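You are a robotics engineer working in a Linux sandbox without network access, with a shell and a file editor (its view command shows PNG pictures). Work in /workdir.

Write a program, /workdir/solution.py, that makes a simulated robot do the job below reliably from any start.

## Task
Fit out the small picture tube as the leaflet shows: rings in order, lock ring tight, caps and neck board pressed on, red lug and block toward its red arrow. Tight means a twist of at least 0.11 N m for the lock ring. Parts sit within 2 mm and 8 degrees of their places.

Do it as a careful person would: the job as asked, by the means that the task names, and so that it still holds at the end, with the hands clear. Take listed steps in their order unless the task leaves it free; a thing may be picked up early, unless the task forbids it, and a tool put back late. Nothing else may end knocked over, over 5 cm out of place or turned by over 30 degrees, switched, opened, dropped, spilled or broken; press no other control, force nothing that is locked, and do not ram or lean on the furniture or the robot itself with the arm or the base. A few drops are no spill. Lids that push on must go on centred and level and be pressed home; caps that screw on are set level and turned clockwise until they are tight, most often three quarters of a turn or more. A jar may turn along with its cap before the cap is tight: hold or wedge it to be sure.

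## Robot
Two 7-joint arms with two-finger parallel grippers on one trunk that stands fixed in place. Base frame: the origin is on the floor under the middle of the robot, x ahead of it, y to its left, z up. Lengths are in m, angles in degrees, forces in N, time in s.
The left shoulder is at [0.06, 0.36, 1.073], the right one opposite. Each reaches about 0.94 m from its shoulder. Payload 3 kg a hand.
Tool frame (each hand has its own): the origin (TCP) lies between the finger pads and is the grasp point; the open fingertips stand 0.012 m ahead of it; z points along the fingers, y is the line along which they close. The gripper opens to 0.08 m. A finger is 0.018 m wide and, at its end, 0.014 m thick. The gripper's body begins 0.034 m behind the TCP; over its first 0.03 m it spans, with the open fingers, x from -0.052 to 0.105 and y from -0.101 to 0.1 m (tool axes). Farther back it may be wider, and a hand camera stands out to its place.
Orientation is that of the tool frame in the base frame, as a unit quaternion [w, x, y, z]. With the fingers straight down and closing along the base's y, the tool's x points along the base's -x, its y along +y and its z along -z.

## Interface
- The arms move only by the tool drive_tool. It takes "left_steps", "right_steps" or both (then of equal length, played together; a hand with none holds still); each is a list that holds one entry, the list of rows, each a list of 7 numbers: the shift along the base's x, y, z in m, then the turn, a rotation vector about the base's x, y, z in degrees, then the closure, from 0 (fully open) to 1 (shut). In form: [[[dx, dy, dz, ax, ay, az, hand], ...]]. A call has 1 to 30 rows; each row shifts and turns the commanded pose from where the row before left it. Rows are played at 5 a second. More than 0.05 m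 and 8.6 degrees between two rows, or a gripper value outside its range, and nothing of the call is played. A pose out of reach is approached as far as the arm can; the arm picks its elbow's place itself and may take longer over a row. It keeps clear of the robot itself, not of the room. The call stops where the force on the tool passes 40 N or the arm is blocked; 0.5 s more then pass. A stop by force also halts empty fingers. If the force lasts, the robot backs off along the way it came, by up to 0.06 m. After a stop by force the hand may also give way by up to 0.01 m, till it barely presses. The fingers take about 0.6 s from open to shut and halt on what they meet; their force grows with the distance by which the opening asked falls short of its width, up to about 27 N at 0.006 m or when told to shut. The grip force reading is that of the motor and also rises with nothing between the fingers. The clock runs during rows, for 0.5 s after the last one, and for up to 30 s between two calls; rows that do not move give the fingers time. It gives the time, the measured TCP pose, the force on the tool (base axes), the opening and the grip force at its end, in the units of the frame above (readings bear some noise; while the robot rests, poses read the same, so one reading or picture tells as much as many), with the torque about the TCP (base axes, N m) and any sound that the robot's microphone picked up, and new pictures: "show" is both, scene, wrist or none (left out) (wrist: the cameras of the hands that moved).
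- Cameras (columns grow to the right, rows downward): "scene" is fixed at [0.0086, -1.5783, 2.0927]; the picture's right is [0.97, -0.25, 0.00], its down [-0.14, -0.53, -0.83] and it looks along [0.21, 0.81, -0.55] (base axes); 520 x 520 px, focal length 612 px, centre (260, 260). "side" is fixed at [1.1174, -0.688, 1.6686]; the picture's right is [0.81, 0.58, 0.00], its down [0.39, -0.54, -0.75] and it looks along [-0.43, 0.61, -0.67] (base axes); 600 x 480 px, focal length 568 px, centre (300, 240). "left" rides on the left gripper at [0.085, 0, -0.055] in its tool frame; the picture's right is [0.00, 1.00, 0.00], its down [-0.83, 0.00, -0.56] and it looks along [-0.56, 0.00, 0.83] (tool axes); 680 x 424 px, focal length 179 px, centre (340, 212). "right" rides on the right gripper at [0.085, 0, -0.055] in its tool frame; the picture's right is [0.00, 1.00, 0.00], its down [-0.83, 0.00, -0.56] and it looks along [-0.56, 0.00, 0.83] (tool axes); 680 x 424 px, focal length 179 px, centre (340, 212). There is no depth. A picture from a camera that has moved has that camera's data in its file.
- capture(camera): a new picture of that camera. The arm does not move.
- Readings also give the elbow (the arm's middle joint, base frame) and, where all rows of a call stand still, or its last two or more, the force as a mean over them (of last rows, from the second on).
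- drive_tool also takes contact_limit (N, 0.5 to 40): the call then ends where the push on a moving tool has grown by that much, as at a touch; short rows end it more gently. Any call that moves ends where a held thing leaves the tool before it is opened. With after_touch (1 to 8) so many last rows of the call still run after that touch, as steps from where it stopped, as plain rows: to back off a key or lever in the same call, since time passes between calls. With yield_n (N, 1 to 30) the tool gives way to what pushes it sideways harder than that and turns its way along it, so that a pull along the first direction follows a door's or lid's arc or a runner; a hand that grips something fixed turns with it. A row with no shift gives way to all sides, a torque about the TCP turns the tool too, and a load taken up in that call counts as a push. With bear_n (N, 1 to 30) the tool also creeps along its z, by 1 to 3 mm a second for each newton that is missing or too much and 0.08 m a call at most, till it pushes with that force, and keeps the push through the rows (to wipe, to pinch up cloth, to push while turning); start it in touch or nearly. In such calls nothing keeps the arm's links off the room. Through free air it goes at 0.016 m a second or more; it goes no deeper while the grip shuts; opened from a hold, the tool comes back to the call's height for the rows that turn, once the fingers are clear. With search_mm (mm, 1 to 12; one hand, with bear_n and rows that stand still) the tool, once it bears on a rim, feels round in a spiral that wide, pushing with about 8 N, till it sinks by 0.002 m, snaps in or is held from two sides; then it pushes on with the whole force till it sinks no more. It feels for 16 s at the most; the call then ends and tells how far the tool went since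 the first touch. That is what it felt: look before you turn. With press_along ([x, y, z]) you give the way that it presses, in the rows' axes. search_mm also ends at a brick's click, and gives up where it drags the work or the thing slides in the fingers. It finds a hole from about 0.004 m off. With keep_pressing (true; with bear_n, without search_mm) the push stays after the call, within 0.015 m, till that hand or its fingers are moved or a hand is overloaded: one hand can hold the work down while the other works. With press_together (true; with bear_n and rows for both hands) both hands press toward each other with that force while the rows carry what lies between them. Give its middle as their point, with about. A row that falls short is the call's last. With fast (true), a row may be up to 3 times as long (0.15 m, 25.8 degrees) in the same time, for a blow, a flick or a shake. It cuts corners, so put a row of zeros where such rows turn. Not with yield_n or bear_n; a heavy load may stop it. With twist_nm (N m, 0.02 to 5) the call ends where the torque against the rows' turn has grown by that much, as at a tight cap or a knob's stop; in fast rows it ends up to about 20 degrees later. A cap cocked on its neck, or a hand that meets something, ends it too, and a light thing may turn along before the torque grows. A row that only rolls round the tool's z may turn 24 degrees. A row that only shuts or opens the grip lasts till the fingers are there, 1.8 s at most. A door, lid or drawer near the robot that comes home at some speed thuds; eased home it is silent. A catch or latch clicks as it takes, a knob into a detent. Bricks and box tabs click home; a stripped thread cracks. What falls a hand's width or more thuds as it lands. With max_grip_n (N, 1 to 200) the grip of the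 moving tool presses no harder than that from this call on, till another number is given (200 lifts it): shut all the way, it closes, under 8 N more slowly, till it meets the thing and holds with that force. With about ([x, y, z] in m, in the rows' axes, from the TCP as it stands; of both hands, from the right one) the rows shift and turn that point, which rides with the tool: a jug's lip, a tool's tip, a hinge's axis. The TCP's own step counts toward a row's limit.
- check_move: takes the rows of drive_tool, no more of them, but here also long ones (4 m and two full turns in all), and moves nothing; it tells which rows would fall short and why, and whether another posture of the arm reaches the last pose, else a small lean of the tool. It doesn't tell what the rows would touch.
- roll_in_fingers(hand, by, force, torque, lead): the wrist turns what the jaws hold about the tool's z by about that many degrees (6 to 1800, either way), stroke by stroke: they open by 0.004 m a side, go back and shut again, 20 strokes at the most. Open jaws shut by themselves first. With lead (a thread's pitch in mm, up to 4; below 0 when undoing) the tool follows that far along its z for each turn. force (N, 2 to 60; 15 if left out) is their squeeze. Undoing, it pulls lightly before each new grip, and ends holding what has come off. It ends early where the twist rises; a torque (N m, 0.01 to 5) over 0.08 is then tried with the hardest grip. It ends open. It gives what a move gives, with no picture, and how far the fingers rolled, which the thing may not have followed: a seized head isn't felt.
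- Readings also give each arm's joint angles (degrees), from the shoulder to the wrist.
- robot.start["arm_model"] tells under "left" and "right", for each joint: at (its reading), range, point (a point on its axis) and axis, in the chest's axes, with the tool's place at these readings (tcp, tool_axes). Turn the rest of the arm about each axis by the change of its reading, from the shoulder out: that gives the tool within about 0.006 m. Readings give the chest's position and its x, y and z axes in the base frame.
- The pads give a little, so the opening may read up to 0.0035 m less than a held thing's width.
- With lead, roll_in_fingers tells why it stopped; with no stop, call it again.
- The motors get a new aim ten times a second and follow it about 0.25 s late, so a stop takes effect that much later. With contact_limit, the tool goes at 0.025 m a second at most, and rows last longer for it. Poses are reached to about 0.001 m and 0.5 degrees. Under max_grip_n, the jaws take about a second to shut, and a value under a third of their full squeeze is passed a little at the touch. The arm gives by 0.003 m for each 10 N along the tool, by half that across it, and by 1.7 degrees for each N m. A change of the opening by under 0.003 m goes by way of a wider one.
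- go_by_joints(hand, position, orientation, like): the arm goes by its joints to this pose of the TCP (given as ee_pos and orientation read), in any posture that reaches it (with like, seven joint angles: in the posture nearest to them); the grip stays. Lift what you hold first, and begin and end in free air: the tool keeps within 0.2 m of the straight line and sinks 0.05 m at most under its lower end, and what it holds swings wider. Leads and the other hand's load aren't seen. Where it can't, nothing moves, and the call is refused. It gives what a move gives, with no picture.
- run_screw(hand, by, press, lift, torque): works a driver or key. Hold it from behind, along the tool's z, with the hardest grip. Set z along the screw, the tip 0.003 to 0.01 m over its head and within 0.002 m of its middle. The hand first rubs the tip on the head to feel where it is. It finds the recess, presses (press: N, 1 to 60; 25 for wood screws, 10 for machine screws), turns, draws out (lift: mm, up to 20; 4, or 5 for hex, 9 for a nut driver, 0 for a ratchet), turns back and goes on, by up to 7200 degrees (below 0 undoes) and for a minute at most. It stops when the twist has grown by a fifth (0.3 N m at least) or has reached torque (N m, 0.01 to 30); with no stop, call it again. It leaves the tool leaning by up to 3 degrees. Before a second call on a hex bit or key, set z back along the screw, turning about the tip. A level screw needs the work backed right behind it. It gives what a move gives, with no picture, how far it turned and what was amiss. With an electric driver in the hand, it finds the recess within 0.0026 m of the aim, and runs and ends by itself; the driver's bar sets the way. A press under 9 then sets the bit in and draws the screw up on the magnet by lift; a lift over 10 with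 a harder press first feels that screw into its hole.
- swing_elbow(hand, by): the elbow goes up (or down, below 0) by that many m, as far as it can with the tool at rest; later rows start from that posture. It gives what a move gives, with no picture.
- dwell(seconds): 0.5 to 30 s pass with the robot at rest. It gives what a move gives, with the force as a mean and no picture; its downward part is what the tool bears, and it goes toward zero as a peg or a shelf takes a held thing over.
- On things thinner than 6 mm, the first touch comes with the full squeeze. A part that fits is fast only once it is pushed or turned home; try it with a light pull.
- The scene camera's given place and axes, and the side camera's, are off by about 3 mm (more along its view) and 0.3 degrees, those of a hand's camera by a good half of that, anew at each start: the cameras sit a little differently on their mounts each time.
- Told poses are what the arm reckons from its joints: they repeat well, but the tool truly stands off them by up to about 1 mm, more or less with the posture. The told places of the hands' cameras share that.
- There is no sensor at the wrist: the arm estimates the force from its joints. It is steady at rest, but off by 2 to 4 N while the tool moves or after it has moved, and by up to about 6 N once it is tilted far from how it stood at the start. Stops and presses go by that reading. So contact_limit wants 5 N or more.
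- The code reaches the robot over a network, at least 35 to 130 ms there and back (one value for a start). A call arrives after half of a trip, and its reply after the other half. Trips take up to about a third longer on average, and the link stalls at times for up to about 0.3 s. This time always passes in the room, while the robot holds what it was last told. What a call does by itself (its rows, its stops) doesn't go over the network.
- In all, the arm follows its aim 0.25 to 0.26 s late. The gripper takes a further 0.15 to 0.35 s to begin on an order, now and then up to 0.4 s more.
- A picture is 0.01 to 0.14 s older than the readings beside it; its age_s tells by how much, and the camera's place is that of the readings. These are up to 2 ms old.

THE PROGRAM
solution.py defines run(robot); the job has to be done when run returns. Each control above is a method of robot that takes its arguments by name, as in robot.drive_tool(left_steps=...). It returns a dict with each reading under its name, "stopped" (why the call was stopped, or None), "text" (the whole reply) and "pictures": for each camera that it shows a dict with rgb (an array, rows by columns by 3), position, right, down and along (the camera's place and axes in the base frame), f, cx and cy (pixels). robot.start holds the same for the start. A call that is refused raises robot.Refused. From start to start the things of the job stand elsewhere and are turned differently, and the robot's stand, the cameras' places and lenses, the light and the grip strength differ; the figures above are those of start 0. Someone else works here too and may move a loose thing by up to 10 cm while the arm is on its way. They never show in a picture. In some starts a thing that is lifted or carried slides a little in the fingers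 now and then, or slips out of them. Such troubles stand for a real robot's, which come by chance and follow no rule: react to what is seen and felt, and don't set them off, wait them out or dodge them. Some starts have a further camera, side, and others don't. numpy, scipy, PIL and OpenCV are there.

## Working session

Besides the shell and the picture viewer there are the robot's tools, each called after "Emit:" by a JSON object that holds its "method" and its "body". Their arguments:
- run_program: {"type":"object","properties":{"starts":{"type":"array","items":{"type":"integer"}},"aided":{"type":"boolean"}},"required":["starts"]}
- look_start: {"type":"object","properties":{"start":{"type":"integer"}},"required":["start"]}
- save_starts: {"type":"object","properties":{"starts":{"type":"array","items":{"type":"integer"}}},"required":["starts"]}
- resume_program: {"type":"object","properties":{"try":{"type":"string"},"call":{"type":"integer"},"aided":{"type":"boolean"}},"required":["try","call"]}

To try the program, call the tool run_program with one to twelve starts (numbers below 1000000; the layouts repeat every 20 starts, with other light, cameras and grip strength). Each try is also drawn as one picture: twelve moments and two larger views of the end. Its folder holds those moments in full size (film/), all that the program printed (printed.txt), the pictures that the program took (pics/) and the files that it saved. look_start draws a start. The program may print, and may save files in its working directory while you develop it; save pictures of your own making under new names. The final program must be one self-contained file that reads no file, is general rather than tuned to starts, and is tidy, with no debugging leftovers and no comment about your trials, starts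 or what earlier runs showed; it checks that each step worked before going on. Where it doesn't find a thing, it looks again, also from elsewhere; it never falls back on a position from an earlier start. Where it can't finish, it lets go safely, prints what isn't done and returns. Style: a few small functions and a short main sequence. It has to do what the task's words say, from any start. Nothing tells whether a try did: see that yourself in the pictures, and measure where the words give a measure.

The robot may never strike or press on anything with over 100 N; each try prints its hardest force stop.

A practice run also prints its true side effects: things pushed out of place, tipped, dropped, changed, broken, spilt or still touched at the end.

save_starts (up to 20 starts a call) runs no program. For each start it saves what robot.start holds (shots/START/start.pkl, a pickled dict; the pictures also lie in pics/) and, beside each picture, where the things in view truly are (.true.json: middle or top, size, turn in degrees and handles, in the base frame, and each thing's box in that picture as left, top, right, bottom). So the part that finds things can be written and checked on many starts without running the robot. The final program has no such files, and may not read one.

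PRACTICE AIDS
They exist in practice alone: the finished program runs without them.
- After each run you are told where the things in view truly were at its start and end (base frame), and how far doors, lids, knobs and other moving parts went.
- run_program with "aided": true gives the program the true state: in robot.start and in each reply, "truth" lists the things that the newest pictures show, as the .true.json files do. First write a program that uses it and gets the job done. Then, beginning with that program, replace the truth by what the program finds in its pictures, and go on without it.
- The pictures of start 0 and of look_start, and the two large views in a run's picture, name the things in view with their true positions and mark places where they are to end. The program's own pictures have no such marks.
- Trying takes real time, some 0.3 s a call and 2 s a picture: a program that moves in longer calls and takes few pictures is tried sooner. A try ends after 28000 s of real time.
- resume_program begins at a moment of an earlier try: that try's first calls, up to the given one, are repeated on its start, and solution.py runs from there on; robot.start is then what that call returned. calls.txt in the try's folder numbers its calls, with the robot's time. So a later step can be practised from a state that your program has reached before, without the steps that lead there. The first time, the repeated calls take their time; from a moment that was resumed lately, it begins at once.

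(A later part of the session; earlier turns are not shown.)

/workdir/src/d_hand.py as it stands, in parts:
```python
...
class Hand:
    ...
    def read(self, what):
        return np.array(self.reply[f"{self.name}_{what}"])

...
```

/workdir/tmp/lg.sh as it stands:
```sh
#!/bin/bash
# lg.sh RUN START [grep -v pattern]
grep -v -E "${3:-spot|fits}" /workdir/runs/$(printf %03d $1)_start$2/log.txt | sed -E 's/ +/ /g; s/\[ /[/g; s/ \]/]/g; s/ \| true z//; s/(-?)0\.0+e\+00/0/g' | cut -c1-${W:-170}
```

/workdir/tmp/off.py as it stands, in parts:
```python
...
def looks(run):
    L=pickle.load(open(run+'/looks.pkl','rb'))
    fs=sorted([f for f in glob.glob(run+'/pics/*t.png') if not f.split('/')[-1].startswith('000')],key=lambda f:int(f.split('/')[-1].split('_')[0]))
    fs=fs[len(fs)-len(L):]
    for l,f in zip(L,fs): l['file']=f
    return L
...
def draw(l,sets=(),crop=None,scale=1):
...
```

Emit:
{"method": "run_program", "body": {"starts": [49,41,60,61,62,64,66,67,73,76,77,79]}}

```text
start 49: the program ran to its end; ended at 1216 s after 729 calls; force stops 0; side effects: none; picture: runs/026_start49/film.png
truly, at the start (base frame, m): small picture tube middle [0.773, 0.219, 1.031], turned -89.0 degrees; degaussing coil middle [0.668, 0.539, 0.92], turned -97.0 degrees; small yoke middle [0.672, 0.581, 0.955], turned -97.0 degrees; magnet ring middle [0.695, -0.051, 0.919], turned -11.0 degrees; magnet ring middle [0.765, 0.015, 0.919], turned -2.0 degrees; spacer ring middle [0.625, -0.116, 0.919], turned -92.0 degrees; magnet ring middle [0.629, 0.02, 0.919], turned -11.0 degrees; magnet ring middle [0.693, -0.119, 0.919], turned -2.0 degrees; spacer ring middle [0.763, -0.053, 0.919], turned -92.0 degrees; magnet ring middle [0.697, 0.017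, 0.919], turned -11.0 degrees; magnet ring middle [0.627, -0.048, 0.919], turned -2.0 degrees; push-on cap middle [0.65, -0.283, 0.908], turned -151.0 degrees; push-on cap middle [0.559, -0.11, 0.908], turned 154.0 degrees; push-on cap middle [0.706, -0.276, 0.908], turned -72.0 degrees; push-on cap middle [0.551, -0.25, 0.908], turned -152.0 degrees; lock ring middle [0.761, -0.121, 0.923], turned -92.0 degrees
truly, at the end (base frame, m): small picture tube middle [0.772, 0.221, 1.031], turned -89.0 degrees; degaussing coil middle [0.772, 0.222, 0.972], turned -89.0 degrees; small yoke middle [0.767, 0.221, 1.069], turned -89.0 degrees; magnet ring middle [0.772, 0.22, 1.084], turned -23.0 degrees; magnet ring middle [0.772, 0.22, 1.081], turned -17.0 degrees; spacer ring middle [0.771, 0.221, 1.087], turned -104.0 degrees; magnet ring middle [0.771, 0.22, 1.09], turned -23.0 degrees; magnet ring middle [0.772, 0.22, 1.093], turned -8.0 degrees; spacer ring middle [0.771, 0.221, 1.096], turned -52.0 degrees; magnet ring middle [0.772, 0.221, 1.102], turned -8.0 degrees; magnet ring middle [0.771, 0.22, 1.099], turned 31.0 degrees; push-on cap middle [0.675, 0.338, 0.977], turned -113.0 degrees; push-on cap middle [0.678, 0.1, 0.977], turned 11.0 degrees; push-on cap middle [0.868, 0.103, 0.977], turned -110.0 degrees; lock ring middle [0.772, 0.221, 1.109], turned -75.0 degrees; small neck board middle [0.772, 0.221, 1.163], turned -90.0 degrees
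All done.

start 41: the program ran to its end; ended at 1422 s after 878 calls; force stops 0; side effects: none; picture: runs/026_start41/film.png
truly, at the start (base frame, m): small picture tube middle [0.778, 0.219, 1.031], turned 3.0 degrees; degaussing coil middle [0.728, 0.566, 0.92], turned -92.0 degrees; small yoke middle [0.729, 0.608, 0.955], turned -92.0 degrees; magnet ring middle [0.751, -0.041, 0.919], turned -11.0 degrees; magnet ring middle [0.822, 0.025, 0.919], turned -2.0 degrees; spacer ring middle [0.681, -0.106, 0.919], turned -92.0 degrees; magnet ring middle [0.686, 0.03, 0.919], turned -11.0 degrees; magnet ring middle [0.749, -0.109, 0.919], turned -2.0 degrees; spacer ring middle [0.819, -0.043, 0.919], turned -92.0 degrees; magnet ring middle [0.754, 0.027, 0.919], turned -11.0 degrees; magnet ring middle [0.683, -0.038, 0.919], turned -2.0 degrees; push-on cap middle [0.598, -0.021, 0.908], turned -30.0 degrees; push-on cap middle [0.748, -0.284, 0.908], turned 98.0 degrees; push-on cap middle [0.625, -0.159, 0.908], turned 99.0 degrees; push-on cap middle [0.83, -0.271, 0.908], turned 120.0 degrees; lock ring middle [0.817, -0.111, 0.923], turned -92.0 degrees
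truly, at the end (base frame, m): small picture tube middle [0.777, 0.22, 1.031], turned 3.0 degrees; degaussing coil middle [0.776, 0.22, 0.972], turned -177.0 degrees; small yoke middle [0.777, 0.215, 1.069], turned 3.0 degrees; magnet ring middle [0.778, 0.22, 1.081], turned -38.0 degrees; magnet ring middle [0.778, 0.22, 1.084], turned -29.0 degrees; spacer ring middle [0.777, 0.22, 1.087], turned -119.0 degrees; magnet ring middle [0.778, 0.22, 1.09], turned -45.0 degrees; magnet ring middle [0.778, 0.22, 1.093], turned 24.0 degrees; spacer ring middle [0.777, 0.22, 1.096], turned -66.0 degrees; magnet ring middle [0.777, 0.221, 1.102], turned -32.0 degrees; magnet ring middle [0.777, 0.22, 1.099], turned 16.0 degrees; push-on cap middle [0.901, 0.131, 0.977], turned -14.0 degrees; push-on cap middle [0.663, 0.119, 0.977], turned -178.0 degrees; push-on cap middle [0.891, 0.321, 0.977], turned -145.0 degrees; push-on cap middle [0.654, 0.309, 0.977], turned -140.0 degrees; lock ring middle [0.777, 0.22, 1.109], turned -85.0 degrees
Trouble with a cap: the part doesn't stay where it was seen.
All done.

start 60: the program ran to its end; ended at 1285 s after 745 calls; force stops 0; side effects: none; picture: runs/026_start60/film.png
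truly, at the start (base frame, m): small picture tube middle [0.768, 0.098, 1.031], turned 9.0 degrees; degaussing coil middle [0.721, 0.413, 0.92], turned -90.0 degrees; small yoke middle [0.719, 0.455, 0.955], turned -90.0 degrees; magnet ring middle [0.745, -0.197, 0.919], turned -7.0 degrees; magnet ring middle [0.811, -0.127, 0.919], turned 2.0 degrees; spacer ring middle [0.679, -0.267, 0.919], turned -88.0 degrees; magnet ring middle [0.675, -0.131, 0.919], turned -7.0 degrees; magnet ring middle [0.747, -0.265, 0.919], turned 2.0 degrees; spacer ring middle [0.813, -0.195, 0.919], turned -88.0 degrees; magnet ring middle [0.743, -0.129, 0.919], turned -7.0 degrees; magnet ring middle [0.677, -0.199, 0.919], turned 2.0 degrees; push-on cap middle [0.633, -0.428, 0.908], turned 24.0 degrees; push-on cap middle [0.617, -0.088, 0.908], turned 73.0 degrees; push-on cap middle [0.598, -0.307, 0.908], turned 35.0 degrees; push-on cap middle [0.607, -0.388, 0.908], turned 90.0 degrees; lock ring middle [0.815, -0.263, 0.923], turned -88.0 degrees
truly, at the end (base frame, m): small picture tube middle [0.739, 0.091, 1.031], turned 9.0 degrees; degaussing coil middle [0.738, 0.09, 0.972], turned 9.0 degrees; small yoke middle [0.74, 0.086, 1.069], turned 10.0 degrees; magnet ring middle [0.74, 0.09, 1.084], turned 49.0 degrees; magnet ring middle [0.74, 0.09, 1.081], turned 46.0 degrees; spacer ring middle [0.74, 0.09, 1.087], turned -41.0 degrees; magnet ring middle [0.74, 0.091, 1.093], turned -118.0 degrees; magnet ring middle [0.74, 0.091, 1.09], turned 32.0 degrees; spacer ring middle [0.739, 0.091, 1.096], turned -62.0 degrees; magnet ring middle [0.74, 0.09, 1.102], turned 63.0 degrees; magnet ring middle [0.74, 0.091, 1.099], turned 7.0 degrees; push-on cap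 middle [0.606, 0.165, 0.977], turned 55.0 degrees; push-on cap middle [0.841, 0.204, 0.977], turned 96.0 degrees; push-on cap middle [0.637, -0.023, 0.977], turned 91.0 degrees; push-on cap middle [0.872, 0.016, 0.977], turned -163.0 degrees; lock ring middle [0.74, 0.09, 1.109], turned -82.0 degrees
Trouble with the yoke: the yoke doesn't go down the neck.
All done.

start 61: the program ran to its end; ended at 1243 s after 761 calls; force stops 0; side effects: none; picture: runs/026_start61/film.png
truly, at the start (base frame, m): small picture tube middle [0.778, 0.219, 1.031], turned 3.0 degrees; degaussing coil middle [0.728, 0.566, 0.92], turned -92.0 degrees; small yoke middle [0.729, 0.608, 0.955], turned -92.0 degrees; magnet ring middle [0.751, -0.041, 0.919], turned -11.0 degrees; magnet ring middle [0.822, 0.025, 0.919], turned -2.0 degrees; spacer ring middle [0.681, -0.106, 0.919], turned -92.0 degrees; magnet ring middle [0.686, 0.03, 0.919], turned -11.0 degrees; magnet ring middle [0.749, -0.109, 0.919], turned -2.0 degrees; spacer ring middle [0.819, -0.043, 0.919], turned -92.0 degrees; magnet ring middle [0.754, 0.027, 0.919], turned -11.0 degrees; magnet ring middle [0.683, -0.038, 0.919], turned -2.0 degrees; push-on cap middle [0.598, -0.021, 0.908], turned -30.0 degrees; push-on cap middle [0.748, -0.284, 0.908], turned 98.0 degrees; push-on cap middle [0.625, -0.159, 0.908], turned 99.0 degrees; push-on cap middle [0.83, -0.271, 0.908], turned 120.0 degrees; lock ring middle [0.817, -0.111, 0.923], turned -92.0 degrees
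truly, at the end (base frame, m): small picture tube middle [0.778, 0.218, 1.031], turned 3.0 degrees; degaussing coil middle [0.777, 0.219, 0.972], turned -177.0 degrees; small yoke middle [0.778, 0.213, 1.069], turned 3.0 degrees; magnet ring middle [0.778, 0.218, 1.081], turned -36.0 degrees; magnet ring middle [0.778, 0.219, 1.084], turned -30.0 degrees; spacer ring middle [0.778, 0.219, 1.087], turned -120.0 degrees; magnet ring middle [0.778, 0.218, 1.09], turned -40.0 degrees; magnet ring middle [0.778, 0.218, 1.093], turned 21.0 degrees; spacer ring middle [0.778, 0.218, 1.096], turned -69.0 degrees; magnet ring middle [0.778, 0.219, 1.102], turned -26.0 degrees; magnet ring middle [0.778, 0.219, 1.099], turned 20.0 degrees; push-on cap middle [0.902, 0.13, 0.977], turned -13.0 degrees; push-on cap middle [0.654, 0.307, 0.977], turned -162.0 degrees; push-on cap middle [0.892, 0.319, 0.977], turned -134.0 degrees; push-on cap middle [0.664, 0.118, 0.977], turned -154.0 degrees; lock ring middle [0.778, 0.218, 1.109], turned -93.0 degrees
All done.

start 62: the program ran to its end; ended at 1374 s after 845 calls; force stops 0; side effects: none; picture: runs/026_start62/film.png
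truly, at the start (base frame, m): small picture tube middle [0.538, 0.134, 1.031], turned -85.0 degrees; degaussing coil middle [0.512, 0.463, 0.92], turned -88.0 degrees; small yoke middle [0.509, 0.505, 0.955], turned -88.0 degrees; magnet ring middle [0.53, -0.153, 0.919], turned -9.0 degrees; magnet ring middle [0.598, -0.085, 0.919], turned 0.0 degrees; spacer ring middle [0.462, -0.221, 0.919], turned -90.0 degrees; magnet ring middle [0.462, -0.085, 0.919], turned -9.0 degrees; magnet ring middle [0.53, -0.221, 0.919], turned 0.0 degrees; spacer ring middle [0.598, -0.153, 0.919], turned -90.0 degrees; magnet ring middle [0.53, -0.085, 0.919], turned -9.0 degrees; magnet ring middle [0.462, -0.153, 0.919], turned 0.0 degrees; push-on cap middle [0.403, -0.245, 0.908], turned -169.0 degrees; push-on cap middle [0.549, -0.372, 0.908], turned 142.0 degrees; push-on cap middle [0.415, -0.349, 0.908], turned -163.0 degrees; push-on cap middle [0.385, -0.113, 0.908], turned 41.0 degrees; lock ring middle [0.598, -0.221, 0.923], turned -90.0 degrees
truly, at the end (base frame, m): small picture tube middle [0.535, 0.133, 1.031], turned -85.0 degrees; degaussing coil middle [0.536, 0.134, 0.972], turned -85.0 degrees; small yoke middle [0.531, 0.133, 1.069], turned -84.0 degrees; magnet ring middle [0.535, 0.133, 1.081], turned -115.0 degrees; magnet ring middle [0.536, 0.133, 1.084], turned -34.0 degrees; spacer ring middle [0.535, 0.133, 1.087], turned -161.0 degrees; magnet ring middle [0.535, 0.133, 1.09], turned -55.0 degrees; magnet ring middle [0.536, 0.133, 1.093], turned 26.0 degrees; spacer ring middle [0.536, 0.133, 1.096], turned -41.0 degrees; magnet ring middle [0.536, 0.133, 1.102], turned -50.0 degrees; magnet ring middle [0.536, 0.133, 1.099], turned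 10.0 degrees; push-on cap middle [0.619, 0.26, 0.977], turned 70.0 degrees; push-on cap middle [0.641, 0.023, 0.977], turned -107.0 degrees; push-on cap middle [0.43, 0.243, 0.977], turned -93.0 degrees; push-on cap middle [0.452, 0.006, 0.977], turned -80.0 degrees; lock ring middle [0.536, 0.133, 1.109], turned -59.0 degrees
Trouble with the yoke: it slipped out of the fingers.
Trouble with a grey ring: the ring doesn't go onto the sleeve.
All done.

start 64: the program ran to its end; ended at 1248 s after 751 calls; force stops 0; side effects: none; picture: runs/026_start64/film.png
truly, at the start (base frame, m): small picture tube middle [0.739, 0.229, 1.031], turned -96.0 degrees; degaussing coil middle [0.673, 0.572, 0.92], turned -93.0 degrees; small yoke middle [0.674, 0.614, 0.955], turned -93.0 degrees; magnet ring middle [0.664, -0.048, 0.919], turned -11.0 degrees; magnet ring middle [0.734, 0.017, 0.919], turned -2.0 degrees; spacer ring middle [0.593, -0.113, 0.919], turned -92.0 degrees; magnet ring middle [0.598, 0.023, 0.919], turned -11.0 degrees; magnet ring middle [0.661, -0.116, 0.919], turned -2.0 degrees; spacer ring middle [0.732, -0.051, 0.919], turned -92.0 degrees; magnet ring middle [0.666, 0.02, 0.919], turned -11.0 degrees; magnet ring middle [0.596, -0.045, 0.919], turned -2.0 degrees; push-on cap middle [0.736, -0.288, 0.908], turned -73.0 degrees; push-on cap middle [0.623, -0.272, 0.908], turned -154.0 degrees; push-on cap middle [0.724, -0.247, 0.908], turned -126.0 degrees; push-on cap middle [0.696, -0.208, 0.916], turned 72.0 degrees; lock ring middle [0.729, -0.119, 0.923], turned -92.0 degrees
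truly, at the end (base frame, m): small picture tube middle [0.742, 0.23, 1.031], turned -96.0 degrees; degaussing coil middle [0.742, 0.23, 0.972], turned -97.0 degrees; small yoke middle [0.737, 0.23, 1.069], turned -97.0 degrees; magnet ring middle [0.742, 0.23, 1.081], turned -36.0 degrees; magnet ring middle [0.742, 0.229, 1.084], turned -17.0 degrees; spacer ring middle [0.741, 0.229, 1.087], turned -111.0 degrees; magnet ring middle [0.742, 0.229, 1.09], turned -37.0 degrees; magnet ring middle [0.742, 0.229, 1.093], turned -23.0 degrees; spacer ring middle [0.742, 0.229, 1.096], turned -129.0 degrees; magnet ring middle [0.742, 0.229, 1.102], turned -25.0 degrees; magnet ring middle [0.742, 0.229, 1.099], turned 21.0 degrees; push-on cap middle [0.823, 0.101, 0.977], turned 19.0 degrees; push-on cap middle [0.849, 0.338, 0.977], turned -52.0 degrees; push-on cap middle [0.634, 0.122, 0.977], turned -43.0 degrees; push-on cap middle [0.66, 0.358, 0.977], turned -55.0 degrees; lock ring middle [0.742, 0.23, 1.109], turned -87.0 degrees
All done.

start 66: the program ran to its end; ended at 1153 s after 714 calls; force stops 0; side effects: none; picture: runs/026_start66/film.png
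truly, at the start (base frame, m): small picture tube middle [0.675, 0.226, 1.031], turned -95.0 degrees; degaussing coil middle [0.613, 0.576, 0.92], turned -91.0 degrees; small yoke middle [0.612, 0.618, 0.955], turned -91.0 degrees; magnet ring middle [0.63, -0.053, 0.919], turned -9.0 degrees; magnet ring middle [0.698, 0.015, 0.919], turned 0.0 degrees; spacer ring middle [0.562, -0.121, 0.919], turned -90.0 degrees; magnet ring middle [0.562, 0.015, 0.919], turned -9.0 degrees; magnet ring middle [0.63, -0.121, 0.919], turned 0.0 degrees; spacer ring middle [0.698, -0.053, 0.919], turned -90.0 degrees; magnet ring middle [0.63, 0.015, 0.919], turned -9.0 degrees; magnet ring middle [0.562, -0.053, 0.919], turned 0.0 degrees; push-on cap middle [0.627, -0.248, 0.908], turned 55.0 degrees; push-on cap middle [0.67, -0.249, 0.908], turned -17.0 degrees; push-on cap middle [0.561, -0.285, 0.908], turned -166.0 degrees; push-on cap middle [0.534, -0.172, 0.916], turned 170.0 degrees; lock ring middle [0.698, -0.121, 0.923], turned -90.0 degrees
truly, at the end (base frame, m): small picture tube middle [0.675, 0.228, 1.031], turned -96.0 degrees; degaussing coil middle [0.675, 0.228, 0.972], turned -96.0 degrees; small yoke middle [0.67, 0.228, 1.069], turned -95.0 degrees; magnet ring middle [0.675, 0.228, 1.081], turned -36.0 degrees; magnet ring middle [0.675, 0.228, 1.084], turned -36.0 degrees; spacer ring middle [0.675, 0.228, 1.087], turned -99.0 degrees; magnet ring middle [0.674, 0.228, 1.09], turned -35.0 degrees; magnet ring middle [0.675, 0.228, 1.093], turned 32.0 degrees; spacer ring middle [0.674, 0.229, 1.096], turned -126.0 degrees; magnet ring middle [0.674, 0.228, 1.102], turned -15.0 degrees; magnet ring middle [0.674, 0.228, 1.099], turned 31.0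 degrees; push-on cap middle [0.757, 0.1, 0.977], turned 140.0 degrees; push-on cap middle [0.568, 0.119, 0.977], turned 141.0 degrees; push-on cap middle [0.782, 0.336, 0.977], turned -142.0 degrees; push-on cap middle [0.593, 0.356, 0.977], turned -134.0 degrees; lock ring middle [0.675, 0.228, 1.109], turned -86.0 degrees
All done.

start 67: the program ran to its end; ended at 1833 s after 1201 calls; force stops 0; side effects: none; picture: runs/026_start67/film.png
truly, at the start (base frame, m): small picture tube middle [0.687, 0.253, 1.031], turned 174.0 degrees; degaussing coil middle [0.624, 0.631, 0.92], turned -96.0 degrees; small yoke middle [0.627, 0.673, 0.955], turned -96.0 degrees; magnet ring middle [0.63, -0.003, 0.919], turned -9.0 degrees; magnet ring middle [0.698, 0.065, 0.919], turned 0.0 degrees; spacer ring middle [0.562, -0.071, 0.919], turned -90.0 degrees; magnet ring middle [0.562, 0.065, 0.919], turned -9.0 degrees; magnet ring middle [0.63, -0.071, 0.919], turned 0.0 degrees; spacer ring middle [0.698, -0.003, 0.919], turned -90.0 degrees; magnet ring middle [0.63, 0.065, 0.919], turned -9.0 degrees; magnet ring middle [0.562, -0.003, 0.919], turned 0.0 degrees; push-on cap middle [0.502, -0.149, 0.908], turned -153.0 degrees; push-on cap middle [0.754, -0.013, 0.908], turned -93.0 degrees; push-on cap middle [0.665, -0.182, 0.908], turned -54.0 degrees; push-on cap middle [0.752, -0.177, 0.908], turned 45.0 degrees; lock ring middle [0.698, -0.071, 0.923], turned -90.0 degrees
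truly, at the end (base frame, m): small picture tube middle [0.652, 0.254, 1.031], turned 175.0 degrees; degaussing coil middle [0.651, 0.254, 0.972], turned 175.0 degrees; small yoke middle [0.653, 0.258, 1.069], turned 177.0 degrees; magnet ring middle [0.652, 0.253, 1.084], turned 146.0 degrees; magnet ring middle [0.652, 0.254, 1.081], turned -31.0 degrees; spacer ring middle [0.652, 0.254, 1.087], turned -100.0 degrees; magnet ring middle [0.652, 0.254, 1.09], turned -36.0 degrees; magnet ring middle [0.652, 0.254, 1.093], turned 35.0 degrees; spacer ring middle [0.652, 0.254, 1.096], turned -124.0 degrees; magnet ring middle [0.652, 0.254, 1.102], turned -33.0 degrees; magnet ring middle [0.652, 0.254, 1.099], turned 31.0 degrees; push-on cap middle [0.779, 0.338, 0.977], turned 65.0 degrees; push-on cap middle [0.525, 0.17, 0.977], turned 90.0 degrees; push-on cap middle [0.542, 0.359, 0.977], turned 74.0 degrees; push-on cap middle [0.762, 0.148, 0.977], turned 128.0 degrees; lock ring middle [0.652, 0.253, 1.109], turned -85.0 degrees
Trouble with a cap: it slipped out of the fingers.
Trouble with the yoke: the yoke doesn't go down the neck.
Trouble with the neck board: it slipped out of the fingers.
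Trouble with the neck board: not found: board.
Trouble with the neck board: not found: board.
Trouble with the neck board: not found: board.
Trouble with the neck board: not found: board.
Not done: the neck board.

start 73: the program ran to its end; ended at 1708 s after 994 calls; force stops 0; side effects: none; picture: runs/026_start73/film.png
truly, at the start (base frame, m): small picture tube middle [0.571, 0.164, 1.031], turned -87.0 degrees; degaussing coil middle [0.565, 0.525, 0.92], turned -87.0 degrees; small yoke middle [0.562, 0.567, 0.955], turned -87.0 degrees; magnet ring middle [0.58, -0.103, 0.919], turned -9.0 degrees; magnet ring middle [0.648, -0.035, 0.919], turned 0.0 degrees; spacer ring middle [0.512, -0.171, 0.919], turned -90.0 degrees; magnet ring middle [0.512, -0.035, 0.919], turned -9.0 degrees; magnet ring middle [0.58, -0.171, 0.919], turned 0.0 degrees; spacer ring middle [0.648, -0.103, 0.919], turned -90.0 degrees; magnet ring middle [0.58, -0.035, 0.919], turned -9.0 degrees; magnet ring middle [0.512, -0.103, 0.919], turned 0.0 degrees; push-on cap middle [0.438, -0.234, 0.908], turned 147.0 degrees; push-on cap middle [0.458, -0.121, 0.908], turned -156.0 degrees; push-on cap middle [0.708, -0.179, 0.908], turned 95.0 degrees; push-on cap middle [0.705, -0.271, 0.908], turned 110.0 degrees; lock ring middle [0.648, -0.171, 0.923], turned -90.0 degrees
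truly, at the end (base frame, m): small picture tube middle [0.567, 0.168, 1.031], turned -87.0 degrees; degaussing coil middle [0.567, 0.168, 0.972], turned -87.0 degrees; small yoke middle [0.562, 0.168, 1.069], turned -86.0 degrees; magnet ring middle [0.566, 0.168, 1.081], turned -96.0 degrees; magnet ring middle [0.567, 0.168, 1.084], turned -40.0 degrees; spacer ring middle [0.566, 0.168, 1.087], turned -10.0 degrees; magnet ring middle [0.566, 0.168, 1.09], turned -39.0 degrees; magnet ring middle [0.566, 0.168, 1.093], turned 59.0 degrees; spacer ring middle [0.566, 0.168, 1.096], turned -130.0 degrees; magnet ring middle [0.566, 0.168, 1.102], turned -41.0 degrees; magnet ring middle [0.566, 0.168, 1.099], turned 25.0 degrees; push-on cap middle [0.479, 0.043, 0.977], turned -136.0 degrees; push-on cap middle [0.669, 0.055, 0.977], turned -109.0 degrees; push-on cap middle [0.654, 0.292, 0.977], turned 88.0 degrees; push-on cap middle [0.465, 0.281, 0.977], turned 161.0 degrees; lock ring middle [0.567, 0.168, 1.109], turned -69.0 degrees
Trouble with a cap: the cap didn't snap on.
All done.

start 76: the program ran to its end; ended at 1336 s after 787 calls; force stops 0; side effects: none; picture: runs/026_start76/film.png
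truly, at the start (base frame, m): small picture tube middle [0.766, 0.13, 1.031], turned -83.0 degrees; degaussing coil middle [0.731, 0.473, 0.92], turned -90.0 degrees; small yoke middle [0.73, 0.515, 0.955], turned -90.0 degrees; magnet ring middle [0.73, -0.153, 0.919], turned -9.0 degrees; magnet ring middle [0.798, -0.085, 0.919], turned 0.0 degrees; spacer ring middle [0.662, -0.221, 0.919], turned -90.0 degrees; magnet ring middle [0.662, -0.085, 0.919], turned -9.0 degrees; magnet ring middle [0.73, -0.221, 0.919], turned 0.0 degrees; spacer ring middle [0.798, -0.153, 0.919], turned -90.0 degrees; magnet ring middle [0.73, -0.085, 0.919], turned -9.0 degrees; magnet ring middle [0.662, -0.153, 0.919], turned 0.0 degrees; push-on cap middle [0.815, -0.383, 0.908], turned -29.0 degrees; push-on cap middle [0.762, -0.365, 0.908], turned 163.0 degrees; push-on cap middle [0.706, -0.374, 0.908], turned -60.0 degrees; push-on cap middle [0.733, -0.331, 0.908], turned -15.0 degrees; lock ring middle [0.798, -0.221, 0.923], turned -90.0 degrees
truly, at the end (base frame, m): small picture tube middle [0.77, 0.125, 1.031], turned -83.0 degrees; degaussing coil middle [0.77, 0.126, 0.972], turned -83.0 degrees; small yoke middle [0.765, 0.124, 1.069], turned -82.0 degrees; magnet ring middle [0.77, 0.125, 1.081], turned 29.0 degrees; magnet ring middle [0.769, 0.125, 1.084], turned -8.0 degrees; spacer ring middle [0.77, 0.125, 1.087], turned -48.0 degrees; magnet ring middle [0.77, 0.125, 1.09], turned -38.0 degrees; magnet ring middle [0.769, 0.125, 1.093], turned 34.0 degrees; spacer ring middle [0.769, 0.125, 1.096], turned -39.0 degrees; magnet ring middle [0.769, 0.125, 1.102], turned -35.0 degrees; magnet ring middle [0.769, 0.125, 1.099], turned 27.0 degrees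; push-on cap middle [0.69, -0.005, 0.977], turned 52.0 degrees; push-on cap middle [0.879, 0.019, 0.977], turned 46.0 degrees; push-on cap middle [0.849, 0.255, 0.977], turned -74.0 degrees; lock ring middle [0.77, 0.125, 1.109], turned -74.0 degrees; small neck board middle [0.77, 0.125, 1.163], turned -83.0 degrees
All done.

start 77: the program ran to its end; ended at 1404 s after 884 calls; force stops 0; side effects: none; picture: runs/026_start77/film.png
truly, at the start (base frame, m): small picture tube middle [0.678, 0.24, 1.031], turned -180.0 degrees; degaussing coil middle [0.624, 0.52, 0.92], turned -85.0 degrees; small yoke middle [0.62, 0.562, 0.955], turned -85.0 degrees; magnet ring middle [0.636, -0.048, 0.919], turned -11.0 degrees; magnet ring middle [0.706, 0.018, 0.919], turned -2.0 degrees; spacer ring middle [0.566, -0.113, 0.919], turned -92.0 degrees; magnet ring middle [0.57, 0.023, 0.919], turned -11.0 degrees; magnet ring middle [0.634, -0.115, 0.919], turned -2.0 degrees; spacer ring middle [0.704, -0.05, 0.919], turned -92.0 degrees; magnet ring middle [0.638, 0.02, 0.919], turned -11.0 degrees; magnet ring middle [0.568, -0.045, 0.919], turned -2.0 degrees; push-on cap middle [0.499, -0.076, 0.908], turned -41.0 degrees; push-on cap middle [0.633, -0.162, 0.916], turned -125.0 degrees; push-on cap middle [0.601, -0.223, 0.908], turned 3.0 degrees; push-on cap middle [0.71, -0.226, 0.908], turned 178.0 degrees; lock ring middle [0.702, -0.118, 0.923], turned -92.0 degrees
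truly, at the end (base frame, m): small picture tube middle [0.676, 0.241, 1.031], turned -180.0 degrees; degaussing coil middle [0.676, 0.241, 0.972], turned 0.0 degrees; small yoke middle [0.676, 0.246, 1.069], turned -179.0 degrees; magnet ring middle [0.676, 0.241, 1.084], turned -24.0 degrees; magnet ring middle [0.676, 0.241, 1.081], turned -23.0 degrees; spacer ring middle [0.676, 0.241, 1.087], turned -103.0 degrees; magnet ring middle [0.676, 0.241, 1.09], turned -24.0 degrees; magnet ring middle [0.676, 0.241, 1.093], turned -5.0 degrees; spacer ring middle [0.676, 0.241, 1.096], turned -114.0 degrees; magnet ring middle [0.676, 0.24, 1.102], turned -8.0 degrees; magnet ring middle [0.676, 0.24, 1.099], turned 37.0 degrees; push-on cap middle [0.796, 0.147, 0.977], turned -3.0 degrees; push-on cap middle [0.558, 0.145, 0.977], turned -35.0 degrees; push-on cap middle [0.795, 0.337, 0.977], turned 29.0 degrees; push-on cap middle [0.557, 0.335, 0.977], turned 159.0 degrees; lock ring middle [0.676, 0.241, 1.109], turned -77.0 degrees
All done.

start 79: the program ran to its end; ended at 1265 s after 813 calls; force stops 0; side effects: none; picture: runs/026_start79/film.png
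truly, at the start (base frame, m): small picture tube middle [0.75, 0.118, 1.031], turned -96.0 degrees; degaussing coil middle [0.662, 0.451, 0.92], turned -86.0 degrees; small yoke middle [0.658, 0.493, 0.955], turned -86.0 degrees; magnet ring middle [0.68, -0.153, 0.919], turned -9.0 degrees; magnet ring middle [0.748, -0.085, 0.919], turned 0.0 degrees; spacer ring middle [0.612, -0.221, 0.919], turned -90.0 degrees; magnet ring middle [0.612, -0.085, 0.919], turned -9.0 degrees; magnet ring middle [0.68, -0.221, 0.919], turned 0.0 degrees; spacer ring middle [0.748, -0.153, 0.919], turned -90.0 degrees; magnet ring middle [0.68, -0.085, 0.919], turned -9.0 degrees; magnet ring middle [0.612, -0.153, 0.919], turned 0.0 degrees; push-on cap middle [0.733, -0.391, 0.908], turned -106.0 degrees; push-on cap middle [0.787, -0.273, 0.916], turned 139.0 degrees; push-on cap middle [0.584, -0.355, 0.908], turned 75.0 degrees; push-on cap middle [0.547, -0.014, 0.908], turned -177.0 degrees; lock ring middle [0.748, -0.221, 0.923], turned -90.0 degrees
truly, at the end (base frame, m): small picture tube middle [0.747, 0.118, 1.031], turned -97.0 degrees; degaussing coil middle [0.747, 0.118, 0.972], turned -97.0 degrees; small yoke middle [0.742, 0.118, 1.069], turned -98.0 degrees; magnet ring middle [0.747, 0.117, 1.081], turned -113.0 degrees; magnet ring middle [0.747, 0.117, 1.084], turned -23.0 degrees; spacer ring middle [0.747, 0.118, 1.087], turned -16.0 degrees; magnet ring middle [0.747, 0.118, 1.09], turned -49.0 degrees; magnet ring middle [0.747, 0.118, 1.093], turned 22.0 degrees; spacer ring middle [0.747, 0.118, 1.096], turned -40.0 degrees; magnet ring middle [0.747, 0.118, 1.102], turned -26.0 degrees; magnet ring middle [0.747, 0.118, 1.099], turned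 19.0 degrees; push-on cap middle [0.666, 0.247, 0.977], turned 12.0 degrees; push-on cap middle [0.639, 0.01, 0.977], turned -175.0 degrees; push-on cap middle [0.828, -0.011, 0.977], turned 122.0 degrees; push-on cap middle [0.855, 0.225, 0.977], turned -143.0 degrees; lock ring middle [0.747, 0.118, 1.109], turned -68.0 degrees
Trouble with the coil: it slipped out of the fingers.
Trouble with a cap: the fingers came down on something.
Trouble with a cap: the fingers came down on something.
All done.
```

```bash
cd /workdir; W=200 tmp/lg.sh 26 67 "fits" | sed -n '/= the neck board/,$p' | head -70
```

```text
[896 1426] ===== the neck board
[896 1426] way board board left 0.1 [0.6169 0.5709 0.94 -6.0938 0.] [0.6527 0.2522 1.194 264.7188 0.]
[901 1435] spot board [0.615 0.5702 0.908 -95.625 0.] 0.55 
[904 1438] fine board [0.6175 0.5714 0.908 -96.2812 0.] 0.47 
[909 1444] took [0.0003 -0.0002 0.0002 0.0935 0.1329] 0.0292
[911 1448] >> l heard: thud|stopped in row 7 (left hand): the held thing left the tool [0.617 0.5705 1.2235 -6.1871 0.5842] [0.5 1.1 0.]
[911 1448] TROUBLE the neck board it slipped out of the fingers
[911 1448] ===== the neck board
[923 1466] tube tube [0.6531 0.2526 0.9 174.6562 0.] 0.47 
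[928 1471] spot board [0.6248 0.6464 0.908 -81.5625 0.] 0.17 
[933 1476] spot board [0.6245 0.6472 0.908 -82.9688 0.] 0.15 
[938 1480] spot board [0.6247 0.6475 0.908 -82.9688 0.] 0.20 
[943 1485] spot board [0.7144 0.3792 0.908 -22.0312 0.] 0.20 
[951 1498] spot board [0.7169 -0.3139 0.908 -41.7188 0.] 0.10 
[959 1508] spot board [0.625 0.6467 0.908 -172.9688 0.] 0.21 
[964 1515] spot board [0.8922 -0.0284 0.908 -21.5625 0.] 0.14 
[972 1528] spot board [0.8912 -0.0664 0.908 -161.7188 0.] 0.12 
[980 1540] spot board [0.6258 0.647 0.908 6.5625 0.] 0.18 
[980 1540] TROUBLE the neck board not found: board
[980 1540] ===== the neck board
[990 1551] tube tube [0.6531 0.2524 0.9 174.6562 0.] 0.48 
[990 1551] way board board left 0.1 [0.6175 0.5714 0.94 -6.2812 0.] [0.6531 0.2524 1.194 264.6562 0.]
[995 1561] spot board [0.6159 0.5977 0.908 125.625 0.] 0.07 
[1000 1569] spot board [0.6253 0.6475 0.908 -81.0938 0.] 0.17 
[1005 1573] spot board [0.6255 0.6469 0.908 -81.0938 0.] 0.15 
[1010 1578] spot board [0.6252 0.6473 0.908 97.0312 0.] 0.21 
[1015 1583] spot board [0.7208 0.3783 0.908 -35.625 0.] 0.20 
[1023 1593] spot board [0.6808 -0.2831 0.908 -134.5312 0.] 0.10 
[1031 1603] spot board [0.6252 0.6464 0.908 -170.625 0.] 0.21 
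[1036 1609] spot board [0.872 -0.0655 0.908 143.4375 0.] 0.15 
[1044 1620] spot board [0.8759 -0.0266 0.908 23.4375 0.] 0.14 
[1052 1632] spot board [0.6256 0.6469 0.908 -82.9688 0.] 0.18 
[1052 1632] TROUBLE the neck board not found: board
[1052 1632] ===== the neck board
[1062 1645] tube tube [0.6529 0.2524 0.9 174.5938 0.] 0.48 
[1062 1645] way board board left 0.1 [0.6175 0.5714 0.94 -6.2812 0.] [0.6529 0.2524 1.194 264.5938 0.]
[1067 1654] spot board [0.6138 0.5988 0.908 29.5312 0.] 0.08 
[1072 1662] spot board [0.6258 0.6473 0.908 -81.5625 0.] 0.17 
[1077 1668] spot board [0.6247 0.6473 0.908 -81.5625 0.] 0.15 
[1082 1672] spot board [0.6253 0.6473 0.908 -81.0938 0.] 0.20 
[1087 1677] spot board [0.7081 0.3791 0.908 -20.625 0.] 0.19 
[1095 1687] spot board [0.6734 -0.2827 0.908 -120. 0.] 0.10 
[1103 1697] spot board [0.6255 0.6473 0.908 -80.625 0.] 0.21 
[1108 1704] spot board [0.895 -0.0308 0.908 -28.5938 0.] 0.13 
[1116 1718] spot board [0.8902 -0.0666 0.908 -164.5312 0.] 0.15 
[1124 1729] spot board [0.6258 0.6472 0.908 98.9062 0.] 0.18 
[1124 1729] TROUBLE the neck board not found: board
[1124 1729] ===== the neck board
[1134 1744] tube tube [0.6525 0.2529 0.9 175.0625 0.] 0.48 
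[1134 1744] way board board left 0.1 [0.6175 0.5714 0.94 -6.2812 0.] [0.6525 0.2529 1.194 265.0625 0.]
[1139 1753] spot board [0.6138 0.5992 0.908 -151.4062 0.] 0.07 
[1144 1761] spot board [0.6253 0.6469 0.908 -81.5625 0.] 0.18 
[1149 1765] spot board [0.6255 0.647 0.908 -82.5 0.] 0.15 
[1154 1770] spot board [0.6252 0.6469 0.908 -80.1562 0.] 0.20 
[1159 1777] spot board [0.7167 0.3792 0.908 -33.2812 0.] 0.20 
[1167 1788] spot board [0.6611 -0.3033 0.908 -120.9375 0.] 0.10 
[1175 1798] spot board [0.6248 0.6477 0.908 -170.1562 0.] 0.21 
[1180 1804] spot board [0.8717 -0.0636 0.908 142.0312 0.] 0.16 
[1188 1816] spot board [0.8725 -0.03 0.908 34.2188 0.] 0.14 
[1196 1827] spot board [0.6258 0.648 0.908 -171.5625 0.] 0.18 
[1196 1827] TROUBLE the neck board not found: board
```

View /workdir/runs/026_start67/film.png

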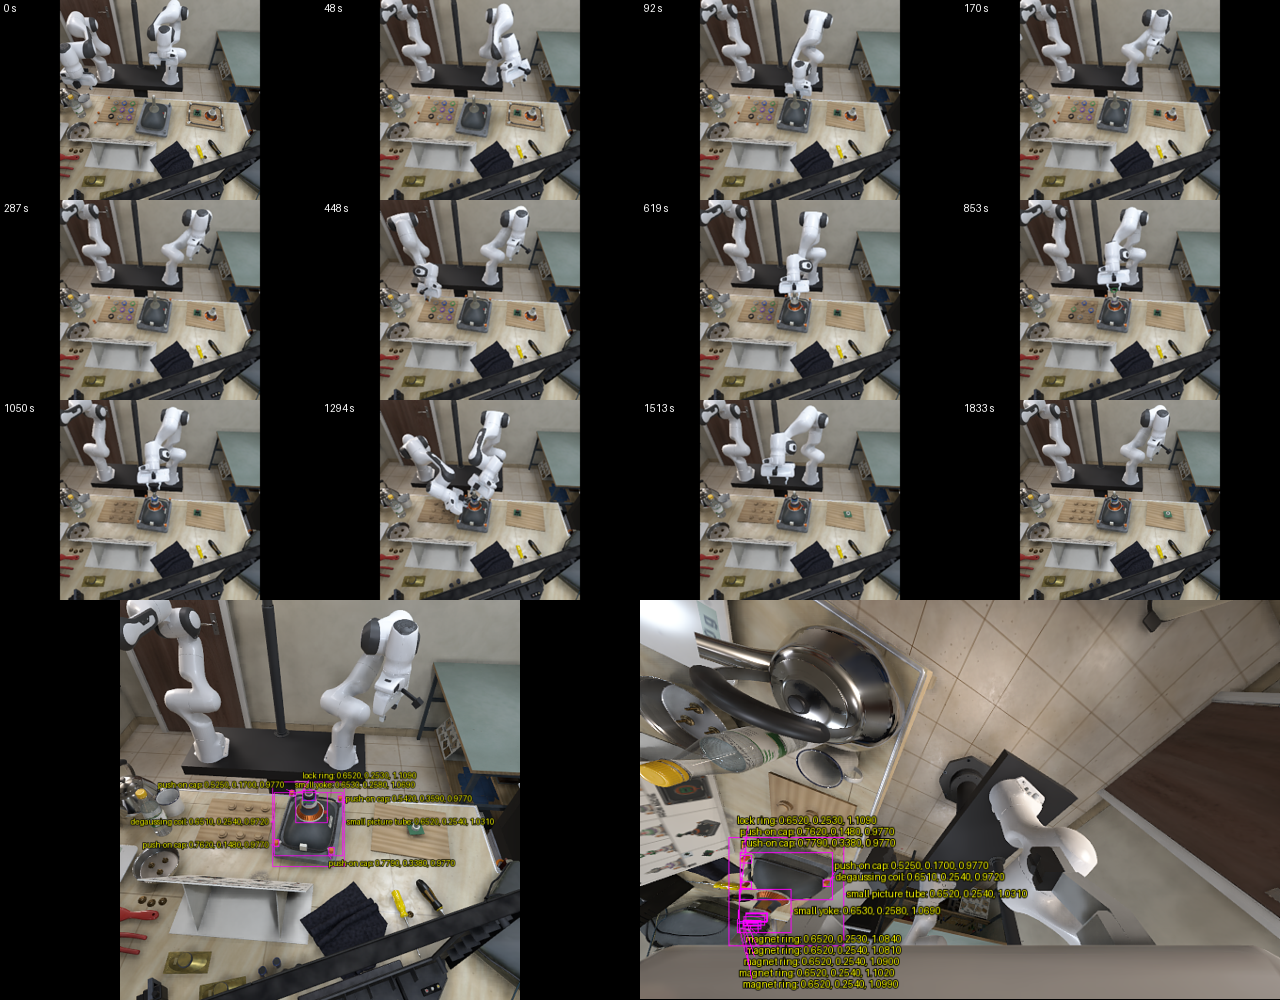

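```bash
cd /workdir; cat > tmp/v1.py <<'EOF'
exec(open('/workdir/tmp/off.py').read())
L=looks('/workdir/runs/026_start67')
ls=[l for l in L if l['call']>=900][:7]
ims=[]
for l in ls:
    c=(0.6175,0.5714,0.92) if l['call']<911 else (0.625,0.647,0.92)
    if l['call']==923: continue
    ims.append(draw(l,crop=(c,50 if l['call']!=904 else 100),scale=4 if l['call']!=904 else 2))
W=Image.new('RGB',(1200,800))
for i,im in enumerate(ims[:6]): W.paste(im,(i%3*400,i//3*400))
W.save('tmp/v1.png')
EOF
python3 tmp/v1.py; grep -h -B3 -A0 "TROUBLE.*slipped" runs/0[12]*_start*/log.txt | grep -E "left the tool|TROUBLE" | sed -E 's/ +/ /g' | cut -c1-200
```

```text
[285 435] >> l stopped in row 4 (left hand): the held thing left the tool [ 0.4599 -0.2185 1.0192 -225.1686 -40.3406] [ 1.5 1.4 -1.3]
[285 435] TROUBLE a grey ring it slipped out of the fingers
[133 236] >> l heard: thud, thud|stopped in row 5 (left hand): the held thing left the tool [ 0.5679 0.3479 1.0793 -140.2843 -29.9732] [ 0.2 -0.3 1. ]
[133 236] TROUBLE a cap it slipped out of the fingers
[736 1191] >> l stopped in row 1 (left hand): the held thing left the tool [ 0.6758 0.5468 1.2304 3.0932 -0.0062] [-0.3 0. -0.2]
[736 1191] TROUBLE the neck board it slipped out of the fingers
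[212 349] >> l stopped in row 7 (left hand): the held thing left the tool [ 0.5132 0.5043 1.2171 49.1031 -44.1557] [-2.7 -0.4 -0.7]
[212 349] TROUBLE the yoke it slipped out of the fingers
[89 161] >> r heard: thud|stopped in row 3 (right hand): the held thing left the tool [ 0.5615 -0.1328 1.1605 135.2551 -19.9286] [-0.1 1.1 1.1]
[89 161] TROUBLE a cap it slipped out of the fingers
[911 1448] >> l heard: thud|stopped in row 7 (left hand): the held thing left the tool [ 0.617 0.5705 1.2235 -6.1871 0.5842] [0.5 1.1 0. ]
[911 1448] TROUBLE the neck board it slipped out of the fingers
[49 68] >> l stopped in row 7 (left hand): the held thing left the tool [ 0.653 0.5701 1.1762 -86.1151 9.9928] [-0.8 -0.5 -1.4]
[49 68] TROUBLE the coil it slipped out of the fingers
```

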